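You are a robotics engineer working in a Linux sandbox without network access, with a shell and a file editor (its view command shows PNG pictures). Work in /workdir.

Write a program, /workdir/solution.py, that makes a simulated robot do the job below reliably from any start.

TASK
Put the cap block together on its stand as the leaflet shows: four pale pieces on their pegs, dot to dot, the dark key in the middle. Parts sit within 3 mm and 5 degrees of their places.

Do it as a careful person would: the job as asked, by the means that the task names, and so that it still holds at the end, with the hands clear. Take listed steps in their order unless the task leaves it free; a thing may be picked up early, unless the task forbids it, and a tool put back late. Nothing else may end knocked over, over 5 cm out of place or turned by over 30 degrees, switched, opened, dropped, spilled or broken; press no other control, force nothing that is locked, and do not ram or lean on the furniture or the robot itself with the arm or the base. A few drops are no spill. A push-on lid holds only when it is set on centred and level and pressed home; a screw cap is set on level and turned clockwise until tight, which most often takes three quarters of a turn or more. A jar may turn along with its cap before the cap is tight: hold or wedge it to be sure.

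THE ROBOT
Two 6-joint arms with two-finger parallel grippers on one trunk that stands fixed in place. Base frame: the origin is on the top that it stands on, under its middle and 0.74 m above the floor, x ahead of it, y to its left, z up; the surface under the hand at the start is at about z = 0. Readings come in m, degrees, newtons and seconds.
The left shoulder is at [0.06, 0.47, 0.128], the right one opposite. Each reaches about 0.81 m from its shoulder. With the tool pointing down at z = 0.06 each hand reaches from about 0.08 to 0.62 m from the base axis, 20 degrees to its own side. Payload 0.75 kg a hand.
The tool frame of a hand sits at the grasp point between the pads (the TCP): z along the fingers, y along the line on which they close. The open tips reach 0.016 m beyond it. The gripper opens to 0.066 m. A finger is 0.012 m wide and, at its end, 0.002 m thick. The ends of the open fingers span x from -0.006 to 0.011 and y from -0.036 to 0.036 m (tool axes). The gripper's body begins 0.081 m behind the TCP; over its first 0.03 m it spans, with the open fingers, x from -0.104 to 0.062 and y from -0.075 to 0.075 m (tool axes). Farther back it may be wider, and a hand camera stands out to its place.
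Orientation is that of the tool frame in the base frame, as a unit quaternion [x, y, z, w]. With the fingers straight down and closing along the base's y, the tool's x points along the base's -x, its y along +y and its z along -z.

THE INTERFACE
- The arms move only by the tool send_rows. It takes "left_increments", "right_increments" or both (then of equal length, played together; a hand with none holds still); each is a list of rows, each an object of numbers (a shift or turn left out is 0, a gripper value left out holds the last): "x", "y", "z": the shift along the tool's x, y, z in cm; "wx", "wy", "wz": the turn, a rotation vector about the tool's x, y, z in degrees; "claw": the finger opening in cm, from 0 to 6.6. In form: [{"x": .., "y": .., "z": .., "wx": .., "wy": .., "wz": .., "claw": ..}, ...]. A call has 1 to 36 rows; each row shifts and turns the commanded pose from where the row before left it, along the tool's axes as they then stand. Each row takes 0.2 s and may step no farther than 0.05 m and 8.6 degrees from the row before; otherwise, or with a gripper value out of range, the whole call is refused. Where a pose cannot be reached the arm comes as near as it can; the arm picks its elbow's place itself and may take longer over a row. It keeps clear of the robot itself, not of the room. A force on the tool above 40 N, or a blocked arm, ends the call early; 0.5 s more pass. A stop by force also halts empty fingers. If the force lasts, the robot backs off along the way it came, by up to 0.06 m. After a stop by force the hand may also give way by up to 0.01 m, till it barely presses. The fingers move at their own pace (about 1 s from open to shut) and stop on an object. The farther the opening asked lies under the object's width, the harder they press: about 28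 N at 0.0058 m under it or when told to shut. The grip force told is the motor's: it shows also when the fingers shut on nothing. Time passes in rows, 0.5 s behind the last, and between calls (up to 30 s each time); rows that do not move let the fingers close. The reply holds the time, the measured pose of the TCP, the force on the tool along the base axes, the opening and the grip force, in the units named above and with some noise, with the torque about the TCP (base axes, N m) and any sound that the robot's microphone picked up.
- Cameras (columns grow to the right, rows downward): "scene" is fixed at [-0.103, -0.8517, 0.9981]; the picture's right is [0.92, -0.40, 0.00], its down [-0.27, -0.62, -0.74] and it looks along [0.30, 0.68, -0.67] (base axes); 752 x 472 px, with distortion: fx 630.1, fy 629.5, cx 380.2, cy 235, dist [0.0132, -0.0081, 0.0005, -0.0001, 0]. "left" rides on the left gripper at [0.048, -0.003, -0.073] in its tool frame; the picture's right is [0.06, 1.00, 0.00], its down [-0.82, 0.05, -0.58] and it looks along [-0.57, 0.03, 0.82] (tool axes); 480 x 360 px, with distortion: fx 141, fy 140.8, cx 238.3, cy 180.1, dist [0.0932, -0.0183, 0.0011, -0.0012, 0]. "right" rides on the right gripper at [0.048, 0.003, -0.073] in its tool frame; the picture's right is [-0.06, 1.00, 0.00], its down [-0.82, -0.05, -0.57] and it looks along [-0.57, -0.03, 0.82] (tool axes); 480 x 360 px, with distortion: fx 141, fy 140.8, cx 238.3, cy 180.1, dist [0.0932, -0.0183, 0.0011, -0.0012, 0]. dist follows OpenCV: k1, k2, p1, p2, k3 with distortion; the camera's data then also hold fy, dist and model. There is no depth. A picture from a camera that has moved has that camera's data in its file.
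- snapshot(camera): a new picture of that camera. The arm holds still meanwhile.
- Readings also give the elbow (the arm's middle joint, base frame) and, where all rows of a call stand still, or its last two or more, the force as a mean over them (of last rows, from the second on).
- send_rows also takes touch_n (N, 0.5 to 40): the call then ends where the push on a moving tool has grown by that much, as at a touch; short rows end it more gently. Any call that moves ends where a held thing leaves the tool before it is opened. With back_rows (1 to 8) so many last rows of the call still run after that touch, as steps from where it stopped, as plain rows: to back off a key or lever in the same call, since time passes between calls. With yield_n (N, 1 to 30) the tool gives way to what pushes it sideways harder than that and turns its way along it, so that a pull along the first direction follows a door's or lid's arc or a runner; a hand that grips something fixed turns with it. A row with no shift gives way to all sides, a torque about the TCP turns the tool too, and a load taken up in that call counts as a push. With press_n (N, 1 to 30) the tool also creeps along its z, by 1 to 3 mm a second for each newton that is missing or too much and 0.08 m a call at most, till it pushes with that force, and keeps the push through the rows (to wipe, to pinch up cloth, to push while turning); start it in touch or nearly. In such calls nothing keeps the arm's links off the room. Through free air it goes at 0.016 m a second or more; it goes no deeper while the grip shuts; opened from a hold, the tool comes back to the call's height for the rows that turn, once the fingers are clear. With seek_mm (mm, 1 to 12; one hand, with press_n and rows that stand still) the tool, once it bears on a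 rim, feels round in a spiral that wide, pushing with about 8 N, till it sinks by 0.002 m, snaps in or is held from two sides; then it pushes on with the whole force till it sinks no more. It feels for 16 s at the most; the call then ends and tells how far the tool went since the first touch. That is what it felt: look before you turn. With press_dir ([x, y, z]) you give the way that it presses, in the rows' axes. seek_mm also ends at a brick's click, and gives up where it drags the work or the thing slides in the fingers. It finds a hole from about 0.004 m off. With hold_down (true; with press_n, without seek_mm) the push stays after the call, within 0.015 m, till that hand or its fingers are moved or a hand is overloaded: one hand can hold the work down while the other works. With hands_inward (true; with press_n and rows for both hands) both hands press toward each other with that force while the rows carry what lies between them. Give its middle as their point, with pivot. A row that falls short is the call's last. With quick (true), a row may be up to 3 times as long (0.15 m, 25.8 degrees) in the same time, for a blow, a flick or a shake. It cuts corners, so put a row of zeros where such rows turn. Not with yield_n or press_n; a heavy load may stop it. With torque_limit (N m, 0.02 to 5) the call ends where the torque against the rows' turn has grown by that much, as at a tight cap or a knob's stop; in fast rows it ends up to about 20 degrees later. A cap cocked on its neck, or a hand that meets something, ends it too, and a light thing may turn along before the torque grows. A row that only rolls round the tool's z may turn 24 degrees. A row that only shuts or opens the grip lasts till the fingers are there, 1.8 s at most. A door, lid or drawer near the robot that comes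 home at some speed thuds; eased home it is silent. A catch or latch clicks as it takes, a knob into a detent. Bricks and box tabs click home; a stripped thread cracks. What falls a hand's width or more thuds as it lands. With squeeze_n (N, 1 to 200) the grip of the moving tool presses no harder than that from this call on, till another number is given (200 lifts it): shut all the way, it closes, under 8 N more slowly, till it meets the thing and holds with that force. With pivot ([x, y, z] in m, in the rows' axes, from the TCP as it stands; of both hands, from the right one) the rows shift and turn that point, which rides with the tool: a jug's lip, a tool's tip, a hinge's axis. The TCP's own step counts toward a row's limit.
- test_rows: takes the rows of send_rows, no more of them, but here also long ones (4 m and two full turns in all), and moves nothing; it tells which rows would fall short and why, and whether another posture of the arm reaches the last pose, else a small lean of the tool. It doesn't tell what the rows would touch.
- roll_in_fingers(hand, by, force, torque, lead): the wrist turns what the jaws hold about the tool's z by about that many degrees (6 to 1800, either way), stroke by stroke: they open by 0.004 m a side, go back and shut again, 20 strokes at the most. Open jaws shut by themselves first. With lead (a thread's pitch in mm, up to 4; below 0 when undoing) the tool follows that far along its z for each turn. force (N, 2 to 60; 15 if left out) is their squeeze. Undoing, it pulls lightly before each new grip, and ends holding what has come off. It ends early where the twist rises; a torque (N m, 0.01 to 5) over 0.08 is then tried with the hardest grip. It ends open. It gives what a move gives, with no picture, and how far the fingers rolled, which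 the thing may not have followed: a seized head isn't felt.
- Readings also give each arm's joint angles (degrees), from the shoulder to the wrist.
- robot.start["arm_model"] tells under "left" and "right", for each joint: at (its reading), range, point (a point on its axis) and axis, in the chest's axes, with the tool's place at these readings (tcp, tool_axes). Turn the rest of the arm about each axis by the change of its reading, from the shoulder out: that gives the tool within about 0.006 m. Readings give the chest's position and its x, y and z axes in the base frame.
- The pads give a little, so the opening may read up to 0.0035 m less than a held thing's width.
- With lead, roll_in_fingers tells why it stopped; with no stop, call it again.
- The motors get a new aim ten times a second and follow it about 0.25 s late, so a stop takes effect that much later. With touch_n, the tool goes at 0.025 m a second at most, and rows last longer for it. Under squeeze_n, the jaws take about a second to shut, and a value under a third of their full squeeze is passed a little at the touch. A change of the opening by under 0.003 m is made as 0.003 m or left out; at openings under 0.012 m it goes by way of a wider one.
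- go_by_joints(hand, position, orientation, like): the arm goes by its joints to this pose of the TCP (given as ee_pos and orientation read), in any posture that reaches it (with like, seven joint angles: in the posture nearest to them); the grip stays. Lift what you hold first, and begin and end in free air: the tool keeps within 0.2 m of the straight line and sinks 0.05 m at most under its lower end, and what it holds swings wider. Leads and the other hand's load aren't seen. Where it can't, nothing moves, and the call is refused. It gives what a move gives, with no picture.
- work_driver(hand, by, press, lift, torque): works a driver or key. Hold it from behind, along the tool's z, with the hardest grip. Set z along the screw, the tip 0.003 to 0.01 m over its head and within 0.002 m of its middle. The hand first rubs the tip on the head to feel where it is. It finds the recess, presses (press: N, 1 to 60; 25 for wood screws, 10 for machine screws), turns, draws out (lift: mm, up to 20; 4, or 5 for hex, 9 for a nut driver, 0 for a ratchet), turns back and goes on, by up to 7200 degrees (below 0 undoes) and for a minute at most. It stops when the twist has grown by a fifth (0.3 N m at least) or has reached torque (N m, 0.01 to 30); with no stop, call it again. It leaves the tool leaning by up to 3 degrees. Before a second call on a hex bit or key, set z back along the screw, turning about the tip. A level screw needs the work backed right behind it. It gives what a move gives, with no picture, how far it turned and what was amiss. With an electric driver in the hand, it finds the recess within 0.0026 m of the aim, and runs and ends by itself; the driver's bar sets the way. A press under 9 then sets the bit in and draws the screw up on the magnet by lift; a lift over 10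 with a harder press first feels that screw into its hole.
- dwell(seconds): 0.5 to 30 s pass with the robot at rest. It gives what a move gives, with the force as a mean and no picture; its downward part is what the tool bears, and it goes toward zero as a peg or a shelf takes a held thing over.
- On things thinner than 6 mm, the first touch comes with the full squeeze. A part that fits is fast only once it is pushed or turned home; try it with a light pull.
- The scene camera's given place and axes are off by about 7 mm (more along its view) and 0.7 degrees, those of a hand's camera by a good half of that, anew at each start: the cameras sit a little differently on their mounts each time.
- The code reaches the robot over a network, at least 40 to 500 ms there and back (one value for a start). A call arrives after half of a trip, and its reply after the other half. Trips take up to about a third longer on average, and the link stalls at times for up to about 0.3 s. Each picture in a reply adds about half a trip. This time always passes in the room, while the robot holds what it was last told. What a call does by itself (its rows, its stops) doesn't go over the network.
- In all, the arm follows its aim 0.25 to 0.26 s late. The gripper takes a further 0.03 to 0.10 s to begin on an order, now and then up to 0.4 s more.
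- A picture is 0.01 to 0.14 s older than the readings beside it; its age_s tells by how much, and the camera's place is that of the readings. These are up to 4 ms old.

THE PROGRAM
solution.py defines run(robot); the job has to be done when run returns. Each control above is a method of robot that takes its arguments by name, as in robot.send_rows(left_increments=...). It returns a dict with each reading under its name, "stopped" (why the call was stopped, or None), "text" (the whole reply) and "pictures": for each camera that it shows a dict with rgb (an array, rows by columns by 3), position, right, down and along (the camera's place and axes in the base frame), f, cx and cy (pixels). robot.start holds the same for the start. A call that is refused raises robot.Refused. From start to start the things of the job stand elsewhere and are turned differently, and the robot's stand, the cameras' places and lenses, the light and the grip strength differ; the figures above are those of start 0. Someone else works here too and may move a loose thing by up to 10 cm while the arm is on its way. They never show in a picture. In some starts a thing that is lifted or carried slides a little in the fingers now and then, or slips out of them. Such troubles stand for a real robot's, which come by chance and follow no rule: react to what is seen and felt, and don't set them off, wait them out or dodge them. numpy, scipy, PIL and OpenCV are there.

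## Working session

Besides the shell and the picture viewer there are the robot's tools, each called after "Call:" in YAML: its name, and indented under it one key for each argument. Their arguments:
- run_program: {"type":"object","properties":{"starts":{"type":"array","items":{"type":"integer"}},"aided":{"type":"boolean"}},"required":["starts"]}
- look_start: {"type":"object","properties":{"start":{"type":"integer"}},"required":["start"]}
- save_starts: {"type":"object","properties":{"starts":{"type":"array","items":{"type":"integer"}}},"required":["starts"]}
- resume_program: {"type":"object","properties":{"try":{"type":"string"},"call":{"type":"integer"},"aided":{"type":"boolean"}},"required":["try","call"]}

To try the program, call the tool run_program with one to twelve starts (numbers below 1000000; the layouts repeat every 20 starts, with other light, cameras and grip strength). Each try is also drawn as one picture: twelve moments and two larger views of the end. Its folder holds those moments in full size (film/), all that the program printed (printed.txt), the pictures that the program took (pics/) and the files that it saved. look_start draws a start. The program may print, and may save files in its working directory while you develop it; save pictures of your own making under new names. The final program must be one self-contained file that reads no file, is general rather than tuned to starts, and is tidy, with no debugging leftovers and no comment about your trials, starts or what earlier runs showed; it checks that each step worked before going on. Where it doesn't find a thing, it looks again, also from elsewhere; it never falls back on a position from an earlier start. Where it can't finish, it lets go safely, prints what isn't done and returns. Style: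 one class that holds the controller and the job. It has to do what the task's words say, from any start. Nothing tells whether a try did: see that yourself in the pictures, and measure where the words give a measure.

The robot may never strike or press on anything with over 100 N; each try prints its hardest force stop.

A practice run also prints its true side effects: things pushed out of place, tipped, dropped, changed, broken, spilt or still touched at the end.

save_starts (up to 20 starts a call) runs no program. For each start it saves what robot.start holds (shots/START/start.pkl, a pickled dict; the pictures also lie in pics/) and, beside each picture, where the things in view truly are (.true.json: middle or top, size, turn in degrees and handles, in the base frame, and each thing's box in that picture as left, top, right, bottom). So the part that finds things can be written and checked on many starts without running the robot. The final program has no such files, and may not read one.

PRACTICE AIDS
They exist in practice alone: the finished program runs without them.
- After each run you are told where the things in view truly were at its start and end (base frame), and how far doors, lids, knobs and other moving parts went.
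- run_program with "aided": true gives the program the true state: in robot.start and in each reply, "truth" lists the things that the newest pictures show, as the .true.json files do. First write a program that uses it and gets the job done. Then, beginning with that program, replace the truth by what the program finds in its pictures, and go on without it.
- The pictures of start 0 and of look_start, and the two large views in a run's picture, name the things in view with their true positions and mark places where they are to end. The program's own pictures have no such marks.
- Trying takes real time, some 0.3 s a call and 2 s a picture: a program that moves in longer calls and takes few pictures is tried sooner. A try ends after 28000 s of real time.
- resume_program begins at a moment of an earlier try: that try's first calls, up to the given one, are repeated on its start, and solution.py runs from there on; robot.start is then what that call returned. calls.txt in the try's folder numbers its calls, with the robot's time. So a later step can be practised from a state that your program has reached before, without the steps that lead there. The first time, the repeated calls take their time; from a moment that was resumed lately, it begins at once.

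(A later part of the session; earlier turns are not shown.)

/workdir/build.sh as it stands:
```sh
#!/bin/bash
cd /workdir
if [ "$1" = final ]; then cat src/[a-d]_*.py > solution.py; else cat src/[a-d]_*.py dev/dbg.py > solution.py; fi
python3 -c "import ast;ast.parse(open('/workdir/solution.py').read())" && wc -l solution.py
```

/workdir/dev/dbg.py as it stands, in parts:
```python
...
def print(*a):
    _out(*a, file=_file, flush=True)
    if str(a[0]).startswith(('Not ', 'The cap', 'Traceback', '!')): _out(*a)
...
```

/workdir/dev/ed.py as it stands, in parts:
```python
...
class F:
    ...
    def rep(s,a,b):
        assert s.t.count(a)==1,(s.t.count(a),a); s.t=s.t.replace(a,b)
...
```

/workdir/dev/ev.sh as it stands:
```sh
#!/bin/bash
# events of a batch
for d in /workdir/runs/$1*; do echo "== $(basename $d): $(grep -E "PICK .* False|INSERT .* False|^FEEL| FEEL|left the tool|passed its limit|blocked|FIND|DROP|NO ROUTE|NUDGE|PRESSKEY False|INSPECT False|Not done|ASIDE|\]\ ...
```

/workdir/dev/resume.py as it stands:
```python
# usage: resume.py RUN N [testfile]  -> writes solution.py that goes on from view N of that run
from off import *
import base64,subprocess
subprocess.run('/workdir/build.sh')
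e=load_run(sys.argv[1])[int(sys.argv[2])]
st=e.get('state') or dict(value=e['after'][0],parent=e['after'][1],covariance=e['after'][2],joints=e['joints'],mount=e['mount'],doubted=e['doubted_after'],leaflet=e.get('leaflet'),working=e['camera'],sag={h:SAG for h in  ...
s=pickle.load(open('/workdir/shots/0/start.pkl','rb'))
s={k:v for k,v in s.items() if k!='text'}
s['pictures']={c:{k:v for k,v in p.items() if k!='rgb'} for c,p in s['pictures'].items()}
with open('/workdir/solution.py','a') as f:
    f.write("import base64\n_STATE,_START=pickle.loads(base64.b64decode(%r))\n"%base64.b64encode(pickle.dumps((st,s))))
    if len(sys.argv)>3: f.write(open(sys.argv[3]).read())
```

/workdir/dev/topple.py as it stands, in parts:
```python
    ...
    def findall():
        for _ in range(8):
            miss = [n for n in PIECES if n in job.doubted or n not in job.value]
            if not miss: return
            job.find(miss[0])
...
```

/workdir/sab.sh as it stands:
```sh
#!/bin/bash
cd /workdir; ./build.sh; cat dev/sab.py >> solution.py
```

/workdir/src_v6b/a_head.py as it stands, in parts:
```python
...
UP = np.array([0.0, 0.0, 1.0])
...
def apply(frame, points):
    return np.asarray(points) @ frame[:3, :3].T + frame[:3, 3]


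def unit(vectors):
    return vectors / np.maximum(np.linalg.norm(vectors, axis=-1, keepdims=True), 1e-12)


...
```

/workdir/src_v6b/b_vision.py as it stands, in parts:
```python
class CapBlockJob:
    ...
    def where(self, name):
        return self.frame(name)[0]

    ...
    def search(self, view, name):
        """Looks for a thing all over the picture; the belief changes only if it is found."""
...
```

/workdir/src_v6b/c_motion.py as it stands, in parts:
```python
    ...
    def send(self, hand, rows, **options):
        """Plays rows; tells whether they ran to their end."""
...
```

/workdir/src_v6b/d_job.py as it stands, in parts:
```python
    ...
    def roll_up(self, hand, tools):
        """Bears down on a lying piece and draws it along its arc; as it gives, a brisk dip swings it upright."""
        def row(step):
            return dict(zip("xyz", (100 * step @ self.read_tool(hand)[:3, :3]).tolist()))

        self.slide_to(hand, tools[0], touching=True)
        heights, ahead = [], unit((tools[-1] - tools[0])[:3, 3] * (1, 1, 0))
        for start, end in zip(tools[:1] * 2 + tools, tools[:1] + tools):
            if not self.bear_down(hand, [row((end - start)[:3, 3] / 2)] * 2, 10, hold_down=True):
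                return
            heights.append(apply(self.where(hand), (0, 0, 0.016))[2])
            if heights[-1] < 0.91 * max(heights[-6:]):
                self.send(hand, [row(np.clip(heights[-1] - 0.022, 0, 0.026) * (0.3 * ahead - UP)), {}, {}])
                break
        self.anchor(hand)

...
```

Call:
run_program:
  starts: [4112,4113,4114,4115,4116,4117,4118,4119,4120,4122,4126,4125]
  aided: true

```text
start 4112: the program ran to its end; ended at 565 s after 250 calls; force stops 0; side effects: none; picture: runs/072_start4112/film.png
truly, at the start (base frame, m): brow piece middle [0.229, 0.214, 0.044], turned -43.0 degrees; nape piece middle [0.328, -0.289, 0.043], turned -54.0 degrees; side piece middle [0.274, -0.17, 0.043], turned -82.0 degrees; side piece middle [0.372, 0.13, 0.043], turned 151.0 degrees; block key middle [0.367, -0.074, 0.044], turned -22.0 degrees; cap block leaflet middle [0.559, -0.111, 0.133], turned -88.0 degrees
truly, at the end (base frame, m): brow piece middle [0.177, 0.02, 0.094], turned -90.0 degrees; nape piece middle [0.293, 0.02, 0.093], turned -90.0 degrees; side piece middle [0.235, 0.072, 0.093], turned -90.0 degrees; side piece middle [0.234, -0.033, 0.093], turned -90.0 degrees; block key middle [0.236, 0.019, 0.094], turned -89.0 degrees
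! DROP nape [ 339.71 -287.28   74.42] [ 0. -0.  1.]
The cap block is together.
cpu 97

start 4113: the program ran to its end; ended at 646 s after 279 calls; force stops 0; side effects: none; picture: runs/072_start4113/film.png
truly, at the start (base frame, m): brow piece middle [0.244, 0.213, 0.044], turned -109.0 degrees; nape piece middle [0.307, -0.224, 0.043], turned -38.0 degrees; side piece middle [0.294, -0.053, 0.043], turned -74.0 degrees; side piece middle [0.485, 0.33, 0.043], turned 105.0 degrees; block key middle [0.385, 0.219, 0.044], turned 7.0 degrees; cap block leaflet middle [0.63, -0.014, 0.133], turned -100.0 degrees
truly, at the end (base frame, m): brow piece middle [0.278, 0.07, 0.094], turned -90.0 degrees; nape piece middle [0.392, 0.07, 0.093], turned -91.0 degrees; side piece middle [0.334, 0.122, 0.093], turned -90.0 degrees; side piece middle [0.335, 0.017, 0.093], turned -90.0 degrees; block key middle [0.336, 0.071, 0.094], turned -90.0 degrees
! DROP nape [136.65  14.16  90.46] [-0.31  0.45  0.84]
The cap block is together.
cpu 78

start 4114: the program ran to its end; ended at 1198 s after 579 calls; force stops 0; side effects: none; picture: runs/072_start4114/film.png
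truly, at the start (base frame, m): brow piece middle [0.239, 0.152, 0.044], turned -103.0 degrees; nape piece middle [0.191, -0.172, 0.043], turned -43.0 degrees; side piece middle [0.385, -0.096, 0.043], turned 120.0 degrees; side piece middle [0.34, 0.392, 0.043], turned 171.0 degrees; block key middle [0.415, 0.201, 0.044], turned 104.0 degrees; cap block leaflet middle [0.668, 0.113, 0.133], turned -100.0 degrees
truly, at the end (base frame, m): brow piece middle [0.278, 0.02, 0.094], turned -90.0 degrees; nape piece middle [0.392, 0.02, 0.093], turned -90.0 degrees; side piece middle [0.335, 0.072, 0.093], turned -89.0 degrees; side piece middle [0.335, -0.033, 0.093], turned -90.0 degrees; block key middle [0.335, 0.019, 0.094], turned -90.0 degrees
! DROP green side [163.86 123.02 117.26] [-0.49  0.25  0.84]
! NUDGE green side [179.55  61.16  19.15] [-0.05 -0.9  -0.44]
! DROP green side [335.68  90.37 135.5 ] [ 0. -0.  1.]
! NUDGE green side [362.92 189.59  19.87] [-0.05 -0.9  -0.43]
! PLANPUSH green side ('left', 0.024, array([-0.08,  0.04, -1.  ]), array([468.05, 128.89,  25.94]), array([381.44, 178.89,  25.94]))
! NUDGE green side [292.06 218.09  20.17] [-0.05 -0.9  -0.43]
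! PLANPUSH green side ('left', 0.024, array([-0.08,  0.02, -1.  ]), array([413.18, 185.63,  25.94]), array([374.54, 195.98,  25.94]))
! NUDGE green side [277.05 224.42  20.26] [-0.05 -0.9  -0.43]
! PLANPUSH green side ('left', 0.024, array([-0.04,  0.08, -1.  ]), array([321.75, 147.01,  25.94]), array([301.75, 181.65,  25.94]))
! DROP black side [157.37  28.36  84.43] [-0.52  0.18  0.83]
! NUDGE green side [261.13 240.11  19.76] [-0.05 -0.9  -0.43]
! PLANPUSH green side ('left', 0.024, array([ 0.08,  0.04, -1.  ]), array([156.  , 179.41,  25.94]), array([190.64, 199.41,  25.94]))
! NUDGE green side [281.91 246.21  21.46] [-0.06 -0.92 -0.39]
! PLANPUSH green side ('left', 0.024, array([-0.08,  0.04, -1.  ]), array([387.04, 185.51,  25.94]), array([352.4 , 205.51,  25.94]))
! NUDGE green side [261.82 249.44  20.83] [-0.06 -0.91 -0.41]
! PLANPUSH green side ('left', 0.024, array([-0.08,  0.04, -1.  ]), array([356.56, 194.74,  25.94]), array([321.92, 214.74,  25.94]))
! NUDGE green side [249.8  252.24  20.17] [-0.05 -0.91 -0.42]
! PLANPUSH green side ('left', 0, array([-0.31,  0.17, -0.94]), array([232.99, 168.36,  24.98]), array([243.34, 207.  ,  24.98]))
! NUDGE green side [258.01 271.4   20.45] [-0.06 -0.91 -0.41]
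! PLANPUSH green side ('left', 0.024, array([-0.  ,  0.09, -1.  ]), array([258.01, 190.01,  25.94]), array([258.01, 230.01,  25.94]))
! NUDGE green side [264.68 292.1   20.11] [-0.05 -0.9  -0.43]
! NUDGE key [446.69 280.77  23.54] [ 0. -1.  0.]
The cap block is together.
cpu 152

start 4115: the program ran to its end; ended at 814 s after 348 calls; force stops 0; side effects: none; picture: runs/072_start4115/film.png
truly, at the start (base frame, m): brow piece middle [0.274, 0.037, 0.044], turned -51.0 degrees; nape piece middle [0.201, -0.363, 0.043], turned -36.0 degrees; side piece middle [0.264, -0.227, 0.043], turned 106.0 degrees; side piece middle [0.503, 0.314, 0.043], turned -119.0 degrees; block key middle [0.45, 0.094, 0.044], turned -25.0 degrees; cap block leaflet middle [0.671, -0.084, 0.133], turned -95.0 degrees
truly, at the end (base frame, m): brow piece middle [0.277, -0.08, 0.094], turned -90.0 degrees; nape piece middle [0.393, -0.08, 0.093], turned -90.0 degrees; side piece middle [0.334, -0.028, 0.093], turned -90.0 degrees; side piece middle [0.335, -0.133, 0.093], turned -90.0 degrees; block key middle [0.335, -0.08, 0.094], turned -91.0 degrees
! DROP nape [ 262.63 -291.37  142.09] [-0. -0.  1.]
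! DROP green side [ 227.31 -257.95  102.7 ] [0.25 0.47 0.85]
! DROP black side [179.39  57.64 142.66] [0.53 0.18 0.83]
! NUDGE black side [133.89   5.63  20.27] [-0.16  0.95 -0.28]
! PLANPUSH black side ('right', 0.024, array([-0.25,  0.24, -0.94]), array([ 99.94, -64.1 ,  24.98]), array([119.94, -29.46,  24.98]))
! NUDGE black side [140.28  25.24  20.21] [-0.15  0.95 -0.29]
The cap block is together.
cpu 99

start 4116: the program ran to its end; ended at 689 s after 309 calls; force stops 0; side effects: none; picture: runs/072_start4116/film.png
truly, at the start (base frame, m): brow piece middle [0.312, 0.13, 0.044], turned -76.0 degrees; nape piece middle [0.217, -0.328, 0.043], turned -32.0 degrees; side piece middle [0.336, -0.352, 0.043], turned -174.0 degrees; side piece middle [0.169, 0.307, 0.043], turned 49.0 degrees; block key middle [0.408, -0.05, 0.044], turned -144.0 degrees; cap block leaflet middle [0.575, -0.108, 0.133], turned -95.0 degrees
truly, at the end (base frame, m): brow piece middle [0.177, -0.08, 0.094], turned -90.0 degrees; nape piece middle [0.293, -0.08, 0.093], turned -90.0 degrees; side piece middle [0.234, -0.028, 0.093], turned -90.0 degrees; side piece middle [0.234, -0.132, 0.093], turned -90.0 degrees; block key middle [0.235, -0.079, 0.094], turned -90.0 degrees
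! DROP green side [ 369.57 -293.53  100.12] [ 0.54 -0.04  0.84]
! DROP black side [166.79 162.92 100.05] [0.54 0.13 0.83]
The cap block is together.
cpu 94

start 4117: the program ran to its end; ended at 510 s after 261 calls; force stops 0; side effects: none; picture: runs/072_start4117/film.png
truly, at the start (base frame, m): brow piece middle [0.165, 0.036, 0.044], turned -80.0 degrees; nape piece middle [0.186, -0.306, 0.043], turned 22.0 degrees; side piece middle [0.497, -0.313, 0.043], turned 6.0 degrees; side piece middle [0.357, 0.223, 0.043], turned -106.0 degrees; block key middle [0.417, 0.351, 0.044], turned -136.0 degrees; cap block leaflet middle [0.612, 0.025, 0.133], turned -90.0 degrees
truly, at the end (base frame, m): brow piece middle [0.227, -0.08, 0.094], turned -90.0 degrees; nape piece middle [0.342, -0.08, 0.093], turned -90.0 degrees; side piece middle [0.285, -0.027, 0.093], turned -90.0 degrees; side piece middle [0.285, -0.132, 0.093], turned -90.0 degrees; block key middle [0.284, -0.079, 0.094], turned -90.0 degrees
! DROP key [311.27 135.26  93.56] [-0.52 -0.15  0.84]
! NUDGE key [277.98  63.49  23.86] [ 0. -1.  0.]
The cap block is together.
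cpu 53

start 4118: the program ran to its end; ended at 907 s after 424 calls; force stops 0; side effects: none; picture: runs/072_start4118/film.png
truly, at the start (base frame, m): brow piece middle [0.112, 0.155, 0.044], turned -95.0 degrees; nape piece middle [0.29, -0.322, 0.043], turned -22.0 degrees; side piece middle [0.285, -0.222, 0.043], turned 82.0 degrees; side piece middle [0.337, 0.29, 0.043], turned -79.0 degrees; block key middle [0.402, 0.071, 0.044], turned 39.0 degrees; cap block leaflet middle [0.569, -0.021, 0.133], turned -93.0 degrees
truly, at the end (base frame, m): brow piece middle [0.177, -0.03, 0.094], turned -90.0 degrees; nape piece middle [0.292, -0.03, 0.093], turned -90.0 degrees; side piece middle [0.235, 0.023, 0.093], turned -90.0 degrees; side piece middle [0.235, -0.082, 0.093], turned -90.0 degrees; block key middle [0.235, -0.03, 0.094], turned -90.0 degrees
! DROP key [408.86  76.18  87.45] [-0.16 -0.52  0.84]
! DROP key [180.45 107.18 113.71] [ 0.08 -0.09  0.99]
! NUDGE key [147.92 108.26  23.98] [ 0.01 -1.    0.  ]
! PLANPUSH key ('left', 0.024, array([ 0.24, -0.25, -0.94]), array([85.11, 78.31, 24.98]), array([119.75,  98.31,  24.98]))
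! NUDGE key [168.94 114.06  23.75] [-0.05 -1.   -0.  ]
! PLANPUSH key ('left', 0.024, array([ 0.3 , -0.18, -0.94]), array([121.68,  74.54,  24.98]), array([149.97, 102.82,  24.98]))
! NUDGE key [191.23 123.54  23.58] [ 0.02 -1.    0.  ]
! PLANPUSH key ('right', 0.024, array([ 0.35, -0.01, -0.94]), array([173.17,  77.27,  24.98]), array([183.53, 115.9 ,  24.98]))
! NUDGE key [200.12 146.49  23.82] [-0.02 -1.    0.01]
! DROP key [251.25 119.44 103.63] [-0.5  -0.14  0.85]
! NUDGE key [155.5  111.5   23.88] [ 0.01 -1.   -0.01]
The cap block is together.
cpu 116

start 4119: the program ran to its end; ended at 737 s after 380 calls; force stops 0; side effects: none; picture: runs/072_start4119/film.png
truly, at the start (base frame, m): brow piece middle [0.11, 0.222, 0.044], turned -36.0 degrees; nape piece middle [0.284, -0.29, 0.043], turned -47.0 degrees; side piece middle [0.248, -0.167, 0.043], turned -89.0 degrees; side piece middle [0.348, 0.394, 0.043], turned -171.0 degrees; block key middle [0.336, 0.109, 0.044], turned -176.0 degrees; cap block leaflet middle [0.565, 0.01, 0.133], turned -90.0 degrees
truly, at the end (base frame, m): brow piece middle [0.177, 0.02, 0.094], turned -91.0 degrees; nape piece middle [0.292, 0.02, 0.093], turned -91.0 degrees; side piece middle [0.235, 0.073, 0.093], turned -90.0 degrees; side piece middle [0.235, -0.033, 0.093], turned -90.0 degrees; block key middle [0.235, 0.021, 0.094], turned -90.0 degrees
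! DROP nape [ 283.6  -290.66   84.86] [ 0. -0.  1.]
! DROP green side [ 205.94 -159.27   74.7 ] [ 0. -0.  1.]
! DROP green side [ 219.75 -150.13   91.47] [ 0.26 -0.47  0.84]
! NUDGE green side [ 306.91 -205.6    24.43] [ 0.  1. -0.]
The cap block is together.
cpu 128

start 4120: the program ran to its end; ended at 491 s after 243 calls; force stops 0; side effects: none; picture: runs/072_start4120/film.png
truly, at the start (base frame, m): brow piece middle [0.185, 0.204, 0.044], turned -63.0 degrees; nape piece middle [0.223, -0.235, 0.043], turned -3.0 degrees; side piece middle [0.442, 0.098, 0.043], turned 10.0 degrees; side piece middle [0.379, 0.379, 0.043], turned -37.0 degrees; block key middle [0.496, 0.238, 0.044], turned 10.0 degrees
truly, at the end (base frame, m): brow piece middle [0.277, 0.02, 0.094], turned -90.0 degrees; nape piece middle [0.392, 0.02, 0.093], turned -90.0 degrees; side piece middle [0.335, 0.073, 0.093], turned -90.0 degrees; side piece middle [0.334, -0.033, 0.093], turned -90.0 degrees; block key middle [0.335, 0.02, 0.094], turned -89.0 degrees
! DROP black side [150.11  13.07  88.67] [-0.52  0.12  0.84]
The cap block is together.
cpu 49

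start 4122: the program ran to its end; ended at 585 s after 268 calls; force stops 0; side effects: none; picture: runs/072_start4122/film.png
truly, at the start (base frame, m): brow piece middle [0.065, 0.263, 0.044], turned -44.0 degrees; nape piece middle [0.032, -0.245, 0.043], turned -40.0 degrees; side piece middle [0.337, -0.229, 0.043], turned -129.0 degrees; side piece middle [0.249, 0.357, 0.043], turned 84.0 degrees; block key middle [0.253, 0.256, 0.044], turned 32.0 degrees; cap block leaflet middle [0.524, 0.09, 0.133], turned -94.0 degrees
truly, at the end (base frame, m): brow piece middle [0.127, 0.07, 0.094], turned -90.0 degrees; nape piece middle [0.243, 0.07, 0.093], turned -90.0 degrees; side piece middle [0.185, 0.123, 0.093], turned -90.0 degrees; side piece middle [0.184, 0.018, 0.093], turned -90.0 degrees; block key middle [0.184, 0.07, 0.094], turned -90.0 degrees
! DROP nape [  28.22 -240.23   95.32] [ 0.43 -0.34  0.84]
The cap block is together.
cpu 66

start 4126: the program ran to its end; ended at 928 s after 448 calls; force stops 2, the hardest at 57 N; side effects: none; picture: runs/072_start4126/film.png
truly, at the start (base frame, m): brow piece middle [0.132, 0.116, 0.044], turned -76.0 degrees; nape piece middle [0.14, -0.192, 0.043], turned -40.0 degrees; side piece middle [0.313, -0.252, 0.043], turned 32.0 degrees; side piece middle [0.31, 0.003, 0.043], turned -174.0 degrees; block key middle [0.285, 0.168, 0.044], turned -144.0 degrees; cap block leaflet middle [0.522, 0.058, 0.133], turned -96.0 degrees
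truly, at the end (base frame, m): brow piece middle [0.127, -0.03, 0.094], turned -90.0 degrees; nape piece middle [0.243, -0.03, 0.093], turned -90.0 degrees; side piece middle [0.185, 0.023, 0.093], turned -90.0 degrees; side piece middle [0.185, -0.082, 0.093], turned -90.0 degrees; block key middle [0.185, -0.029, 0.094], turned -90.0 degrees
! NUDGE black side [310.97   2.47  43.02] [-0.  0.  1.]
! PLANPUSH black side ('left', 0.066, array([ 0.01, -0.13, -0.99]), array([309.99,  42.83,  50.04]), array([344.63,  62.83,  50.04]))
! DROP green side [167.95  88.06 130.67] [-0.15 -0.04  0.99]
! NUDGE green side [102.22 151.5   19.92] [-0.05 -0.9  -0.44]
! PLANPUSH green side ('left', 0.024, array([-0.08,  0.04, -1.  ]), array([165.79, 114.8 ,  25.94]), array([131.14, 134.8 ,  25.94]))
! NUDGE green side [ 83.95 168.98  19.99] [-0.05 -0.9  -0.44]
! PLANPUSH green side ('left', 0.024, array([-0.26, -0.33, -0.91]), array([116.07,  69.98,  24.5 ]), array([105.72, 108.61,  24.5 ]))
! NUDGE green side [ 80.02 175.74  20.02] [-0.05 -0.9  -0.43]
! NUDGE green side [ 81.04 176.59  19.97] [-0.05 -0.9  -0.43]
! DROP key [ 300.79 -158.86   77.01] [ 0.01 -0.    1.  ]
! NUDGE green side [ 80.68 167.76  23.79] [ 0.25 -0.95 -0.2 ]
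! DROP key [ 243.37 -153.42  152.83] [ 0. -0.  1.]
The cap block is together.
cpu 129

start 4125: the program ran to its end; ended at 703 s after 290 calls; force stops 0; side effects: none; picture: runs/072_start4125/film.png
truly, at the start (base frame, m): brow piece middle [0.228, 0.098, 0.044], turned -102.0 degrees; nape piece middle [0.29, -0.284, 0.043], turned -14.0 degrees; side piece middle [0.128, -0.163, 0.043], turned -130.0 degrees; side piece middle [0.431, -0.013, 0.043], turned -154.0 degrees; block key middle [0.367, 0.176, 0.044], turned 16.0 degrees; cap block leaflet middle [0.626, -0.205, 0.133], turned -90.0 degrees
truly, at the end (base frame, m): brow piece middle [0.227, -0.08, 0.094], turned -90.0 degrees; nape piece middle [0.342, -0.08, 0.093], turned -90.0 degrees; side piece middle [0.284, -0.028, 0.093], turned -90.0 degrees; side piece middle [0.285, -0.133, 0.093], turned -90.0 degrees; block key middle [0.285, -0.08, 0.094], turned -90.0 degrees
! DROP black side [  25.36 -166.14   73.23] [0.01 0.   1.  ]
The cap block is together.
cpu 69
```

```bash
cd /workdir; grep -B12 -A5 "passed its limit" runs/072_start4126/dbg.txt | grep -v "keyev\|route" | cut -c1-200; echo; grep -n -A14 "NUDGE green side \[179" runs/072_start4114/dbg.txt | cut -c1-170
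```

```text
! NUDGE green side [ 80.02 175.74  20.02] [-0.05 -0.9  -0.43]
  #178 t422 drive l   at [107.08 156.27 109.56] miss [ 1.54  0.43 -1.24] [ 0.27 -0.09 -0.07] F[1. 1. 1.]  
 #179 see left {'st': '3/3', 'gr': '140/140'} ['gr']  
 #180 see left {'st': '3/3', 'gr': '140/140'} ['gr']  
  #181 fingers left 0.0 0.0 17.7
  #182 t426 drive l   at [ 99.4  160.86  82.73] miss [-0.37  0.27 -0.35] [ 0.03 -0.35  0.1 ] F[-0.  0.  1.]  
  #183 t427 drive l T at [ 99.87 160.55  75.92] miss [ 0.11 -0.02  0.84] [-0.04  0.03  0.03] F[ 0. -1.  4.]  
    roll tip [ 96. 161.  59.] [ 0. -1.  7.]
    roll tip [ 97. 161.  57.] [ 0. -1. 11.]
    roll tip [101. 159.  55.] [ 1.  1. 13.]
    roll tip [106. 155.  53.] [ 2. -0.  9.]
  STOP stopped in row 3 (left hand): the force on the tool passed its limit at 57 N (the readings are from after the 
  #191 t437 drive l   at [124.16 138.61 136.69] miss [-0.16  0.2  -1.18] [-0.12 -0.05 -0.29] F[ 1. -1. -2.]  
  #192 fingers left 0.066 0.0659 0.0
FIND green side
  #193 t446 drive l   at [ 81.78 146.88 248.1 ] miss [-0.27  0.9   1.1 ] [-0.2   0.26  0.02] F[ 0. -2. -2.]  
--
  #201 t468 drive l   at [107.29 155.99 110.33] miss [ 1.43  0.28 -0.45] [ 0.26 -0.05 -0.14] F[-1. -1.  0.]  
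 #202 see left {'st': '5/5', 'gr': '141/141'} ['gr']  
 #203 see left {'st': '5/5', 'gr': '141/141'} ['gr']  
  #204 fingers left 0.0 0.0 18.3
  #205 t472 drive l   at [100.32 161.61  81.09] miss [ 0.16  0.85 -1.94] [ 0.15 -0.22  0.1 ] F[-0. -1.  1.]  
  #206 t474 drive l T at [100.1  160.4   75.69] miss [-0.06 -0.34  0.66] [-0.12  0.06 -0.06] F[-1.  1.  5.]  
    roll tip [ 97. 161.  59.] [ 0. -2.  7.]
    roll tip [ 97. 160.  57.] [ 1. -2. 11.]
    roll tip [101. 158.  55.] [ 1.  1. 11.]
    roll tip [106. 154.  54.] [ 1. -0. 10.]
    roll tip [108. 152.  53.] [ 0.  3. 15.]
  STOP stopped in row 3 (left hand): the force on the tool passed its limit at 45 N (the readings are from after the 
  #215 t484 drive l   at [124.59 133.66 136.97] miss [ 0.54 -1.32 -0.19] [-0.11 -0.07 -0.08] F[-0. -1. -3.]  
  #216 fingers left 0.066 0.0659 0.0
FIND green side
  #217 t494 drive l   at [ 83.82 147.7  247.78] miss [0.66 0.84 0.78] [-0.21  0.27  0.28] F[ 0. -2. -2.]  

267:! NUDGE green side [179.55  61.16  19.15] [-0.05 -0.9  -0.44]
268-  route 18 top 0.156 cpu 0.6
269-  #169 t366 drive l   at [134.34  87.1  107.82] miss [-1.02  0.39  0.79] [ 0.04  0.24 -0.17] F[-2. -0.  2.]  
270-  refit nape stand 13 22
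271- #170 see left {'st': '24/46', 'br': '77/80', 'na': '13/22', 'gr': '135/135', 'bl': '60/62'} ['bl', 'br', 'gr', 'na', 'st']  
272-  refit nape stand 13 23
273- #171 see left {'st': '24/46', 'br': '77/80', 'na': '13/23', 'gr': '135/135', 'bl': '61/62'} ['bl', 'br', 'gr', 'na', 'st']  
274-  #172 fingers left 0.0 0.0 25.4
275-  #173 t371 drive l   at [151.78  73.64  79.32] miss [-0.04  0.31 -0.24] [ 0.07 -0.05  0.06] F[-0.  3.  1.]  
276-  #174 t373 drive l T at [152.26  73.03  72.87] miss [ 0.44 -0.3   1.31] [-0.53  0.03  0.21] F[-0. -0.  2.]  
277-    roll tip [160.  66.  56.] [1. 0. 5.]
278-    roll tip [161.  65.  53.] [-0. -2.  9.]
279-    roll tip [162.  63.  53.] [ 2. -2. 12.]
280-    roll tip [159.  64.  53.] [ 3. -3. 14.]
281-    roll tip [158.  67.  53.] [ 5. -3. 14.]
```

```bash
cd /workdir; cat > dev/rolls.py <<'E'
import glob,re,sys
import numpy as np
for f in sorted(glob.glob('/workdir/runs/%s*/dbg.txt'%sys.argv[1])):
    L=open(f).read().split('\n')
    for i,l in enumerate(L):
        if l.startswith('! NUDGE'):
            seq=[];stop='';res=''
            for m in L[i+1:i+200]:
                if m.startswith('! NUDGE') or m.startswith('PLAN '): break
                if 'roll tip' in m:
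                    v=[float(x) for x in re.findall(r'-?\d+\.',m)]; seq.append(v)
                if 'passed its limit' in m: stop='STOP'+re.search(r'at (\d+) N',m).group(1)
                if 'found' in m and l.split()[2] in m: res=re.search(r'up (\[.*?\])',m).group(1)
            if seq:
                s=np.array(seq); d=np.linalg.norm(s[:,:2]-s[0,:2],axis=1)
                up=[round(float(x),1) for x in re.findall(r'\[(.*?)\]',l)[1].split()]
                r=[round(float(x),1) for x in res.strip('[]').split()]
                print(f.split('/')[3][:3],l.split()[2][:5],up,' '.join('%d/%d'%(a,b) for a,b in zip(d,s[:,2])),'F%d'%s[-1,5],stop,'OK' if r and r[2]>0.98 else r)
E
python3 dev/rolls.py '0[4-7]'
```

```text
064 green [-0.1, -0.9, -0.4] 0/57 1/56 5/54 9/54 12/54 15/54 20/55 25/55 30/55 38/54 43/53 49/51 55/49 F9  OK
065 green [-0.1, -0.9, -0.4] 0/56 1/56 7/55 9/54 10/53 15/53 18/53 20/53 26/54 36/55 44/51 49/39 F1  [-0.0, -0.9, -0.4]
065 green [-0.1, -0.9, -0.4] 0/56 1/56 5/54 8/53 10/53 14/53 17/53 19/53 24/54 34/54 42/52 47/40 F2  [-0.1, -0.9, -0.4]
065 green [-0.0, -0.9, -0.4] 0/58 2/58 6/57 7/56 11/56 14/56 16/56 21/56 30/57 38/57 46/55 54/53 59/51 F9  OK
068 brow [0.9, 0.2, -0.2] 0/80 1/79 2/78 10/78 15/78 22/79 31/79 41/78 49/77 58/74 65/69 F4  OK
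069 key [-0.0, -1.0, 0.0] 0/49 0/49 3/49 8/49 13/49 19/47 23/46 28/44 F10  OK
069 key [-0.0, -1.0, -0.0] 0/48 0/48 0/48 4/49 9/49 14/48 20/47 26/45 31/41 F3  OK
069 nape [0.0, -1.0, -0.0] 0/49 0/49 0/49 3/49 8/49 13/50 19/48 25/47 32/45 F11  OK
069 brow [-0.0, -1.0, 0.0] 0/48 0/48 2/48 7/49 13/48 17/47 23/46 27/45 29/39 F2  OK
069 key [0.0, -1.0, 0.0] 0/51 0/51 0/51 3/51 7/52 14/51 21/49 27/48 32/42 F3  OK
069 green [-0.0, 1.0, 0.0] 0/56 1/56 1/56 6/57 13/56 19/55 25/54 31/51 F8  OK
069 brow [-0.0, 1.0, 0.0] 0/49 0/49 1/49 5/50 8/50 14/49 19/48 25/46 31/43 F8  OK
069 green [-0.1, -0.9, -0.4] 0/59 1/59 8/56 9/56 12/56 14/57 15/57 22/57 30/58 37/57 45/56 51/53 55/51 F10  OK
070 brow [0.7, -0.2, -0.7] 0/80 1/70 F4  [0.8, -0.2, -0.6]
070 brow [0.7, -0.2, -0.7] 0/80 0/71 F3  [0.8, -0.2, -0.6]
070 brow [0.7, -0.2, -0.7] 0/79 2/69 F6  [0.8, -0.1, -0.6]
070 brow [0.7, -0.1, -0.7] 0/78 3/69 F6  [0.8, -0.1, -0.7]
070 brow [0.7, -0.2, -0.7] 0/78 2/70 F7  [0.7, -0.1, -0.7]
070 brow [0.7, -0.2, -0.7] 0/80 2/71 F8  [0.8, -0.1, -0.7]
070 brow [0.7, -0.2, -0.7] 0/80 2/73 F9 STOP44 [0.8, -0.1, -0.5]
070 brow [-0.0, -1.0, 0.0] 0/51 0/51 2/51 7/51 15/51 20/49 25/48 30/40 F1  OK
071 brow [0.9, -0.2, -0.2] 0/76 2/76 1/76 8/76 14/77 21/77 29/77 37/77 45/75 52/73 61/67 F7  OK
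071 black [-0.0, -1.0, 0.0] 0/54 0/53 0/53 0/53 2/54 6/54 14/53 22/51 34/46 F8  OK
072 green [-0.1, -0.9, -0.4] 0/56 1/53 3/53 2/53 2/53 4/54 7/54 14/54 17/54 21/54 26/55 41/57 51/56 58/54 63/52 68/45 F1  OK
072 green [-0.1, -0.9, -0.4] 0/58 1/57 5/56 11/54 13/53 16/53 17/53 22/54 30/55 35/55 41/54 47/53 52/51 57/49 F10  OK
072 key [0.0, -1.0, 0.0] 0/48 0/48 0/48 0/48 3/48 15/47 23/45 27/38 F4  OK
072 black [-0.1, 0.9, -0.3] 0/55 1/54 0/54 4/53 7/53 11/53 13/53 19/54 28/55 34/53 46/50 51/47 F9  OK
072 key [0.0, -1.0, 0.0] 0/49 1/49 1/49 3/50 8/50 14/49 19/48 24/45 30/40 F2  OK
072 key [-0.0, -1.0, 0.0] 0/51 0/51 3/52 8/51 13/51 17/50 23/48 28/42 F3  OK
072 key [0.0, -1.0, -0.0] 0/49 0/49 0/49 1/50 6/50 15/49 22/47 28/42 F3  OK
072 green [0.0, 1.0, -0.0] 0/52 0/52 0/52 3/52 11/52 17/52 24/50 30/48 36/42 F4  OK
072 green [-0.1, -0.9, -0.4] 0/59 1/57 5/55 11/53 F9 STOP57 [-0.1, -0.9, -0.4]
072 green [-0.1, -0.9, -0.4] 0/59 1/57 5/55 11/54 14/53 F15 STOP45 [0.2, -0.9, -0.2]
072 green [0.2, -0.9, -0.2] 0/59 1/58 6/57 6/57 12/58 17/57 22/56 29/55 35/53 40/51 F9  OK
```

```bash
cd /workdir/src; export OMP_NUM_THREADS=1; PYTHONPATH=../dev python3 - <<'E'
from ed import F
with F('d_job.py') as f:
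    f.rep('''        heights, ahead = [], unit(''','''        tips, ahead = [], unit(''')
    f.rep('''            heights.append(apply(self.where(hand), (0, 0, 0.016))[2])
            if heights[-1] < 0.91 * max(heights[-6:]):
                self.send(hand, [row(np.clip(heights[-1] - 0.022, 0, 0.026) * (0.3 * ahead - UP)), {}, {}])
''','''            tip = apply(self.where(hand), (0, 0, 0.016))
            tips.append(tip)
            if (tip - tips[0]) @ ahead > 0.022 and tip[2] < 0.91 * np.max(tips[-6:], axis=0)[2]:
                self.send(hand, [row(np.clip(tip[2] - 0.022, 0, 0.026) * (0.3 * ahead - UP)), {}, {}])
''')
E
cd ../dev; grep -B6 "NUDGE green side \[ 80.02" ../runs/072_start4126/dbg.txt | cut -c1-120
```

```text
  route 9 top 0.191 cpu 0.1
  #174 t409 drive l   at [-11.08 204.47 135.15] miss [-0.54  0.68 -1.21] [0.32 0.3  0.14] F[ 0. -0.  2.]  
  refit nape stand 45 56
 #175 see left {'st': '44/50', 'br': '74/84', 'na': '45/56', 'gr': '109/109', 'bl': '1/3'} ['br', 'gr', 'na', 'st']  
  FOUND green side [ 80.02 175.74  20.02] [-0.05 -0.9  -0.43] TRUTH [('side ', array([ 79., 176.,  20.])), ('side ', arr
PLAN green side  [ 80.02 175.74  20.02] None
! NUDGE green side [ 80.02 175.74  20.02] [-0.05 -0.9  -0.43]
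```

```bash
cd /workdir/dev; export OMP_NUM_THREADS=1; python3 resume.py 072_start4126 175
```

```text
1718 solution.py
```

Call:
resume_program:
  try: "072_start4126"
  call: 175
  aided: true

```text
start 4126: the program ran to its end; ended at 629 s after 124 calls; force stops 0; side effects: none; picture: runs/073_start4126/film.png
truly, at the start (base frame, m): brow piece middle [0.132, 0.116, 0.044], turned -76.0 degrees; nape piece middle [0.14, -0.192, 0.043], turned -40.0 degrees; side piece middle [0.313, -0.252, 0.043], turned 32.0 degrees; side piece middle [0.31, 0.003, 0.043], turned -174.0 degrees; block key middle [0.285, 0.168, 0.044], turned -144.0 degrees; cap block leaflet middle [0.522, 0.058, 0.133], turned -96.0 degrees
truly, at the end (base frame, m): brow piece middle [0.127, -0.03, 0.094], turned -90.0 degrees; nape piece middle [0.243, -0.03, 0.093], turned -90.0 degrees; side piece middle [0.185, 0.022, 0.093], turned -90.0 degrees; side piece middle [0.185, -0.082, 0.093], turned -90.0 degrees; block key middle [0.185, -0.03, 0.094], turned -89.0 degrees
! NUDGE green side [ 80.02 175.74  20.02] [-0.05 -0.9  -0.43]
The cap block is together.
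cpu 22
```

```bash
cd /workdir; python3 dev/rolls.py 073; dev/ev.sh 073
```

```text
073 green [-0.1, -0.9, -0.4] 0/59 1/58 5/56 10/54 14/53 16/53 18/53 23/54 30/54 36/54 42/53 47/52 53/50 57/48 F10  OK
== 073_start4126:  ! NUDGE green [ 80.02 175.74 20.02] [-0.05 -0.9 -0.43]; FIND green;
```

```bash
cd /workdir; cp -r src src_v6c; sed -i 's/^MAXDROPS, PDROP, PTIP = .*/MAXDROPS, PDROP, PTIP = 3, {"key": 0.4, "brow": 0.45, "nape": 0.45}, 0.7/' dev/sab.py; ./sab.sh
```

```text
1718 solution.py
```

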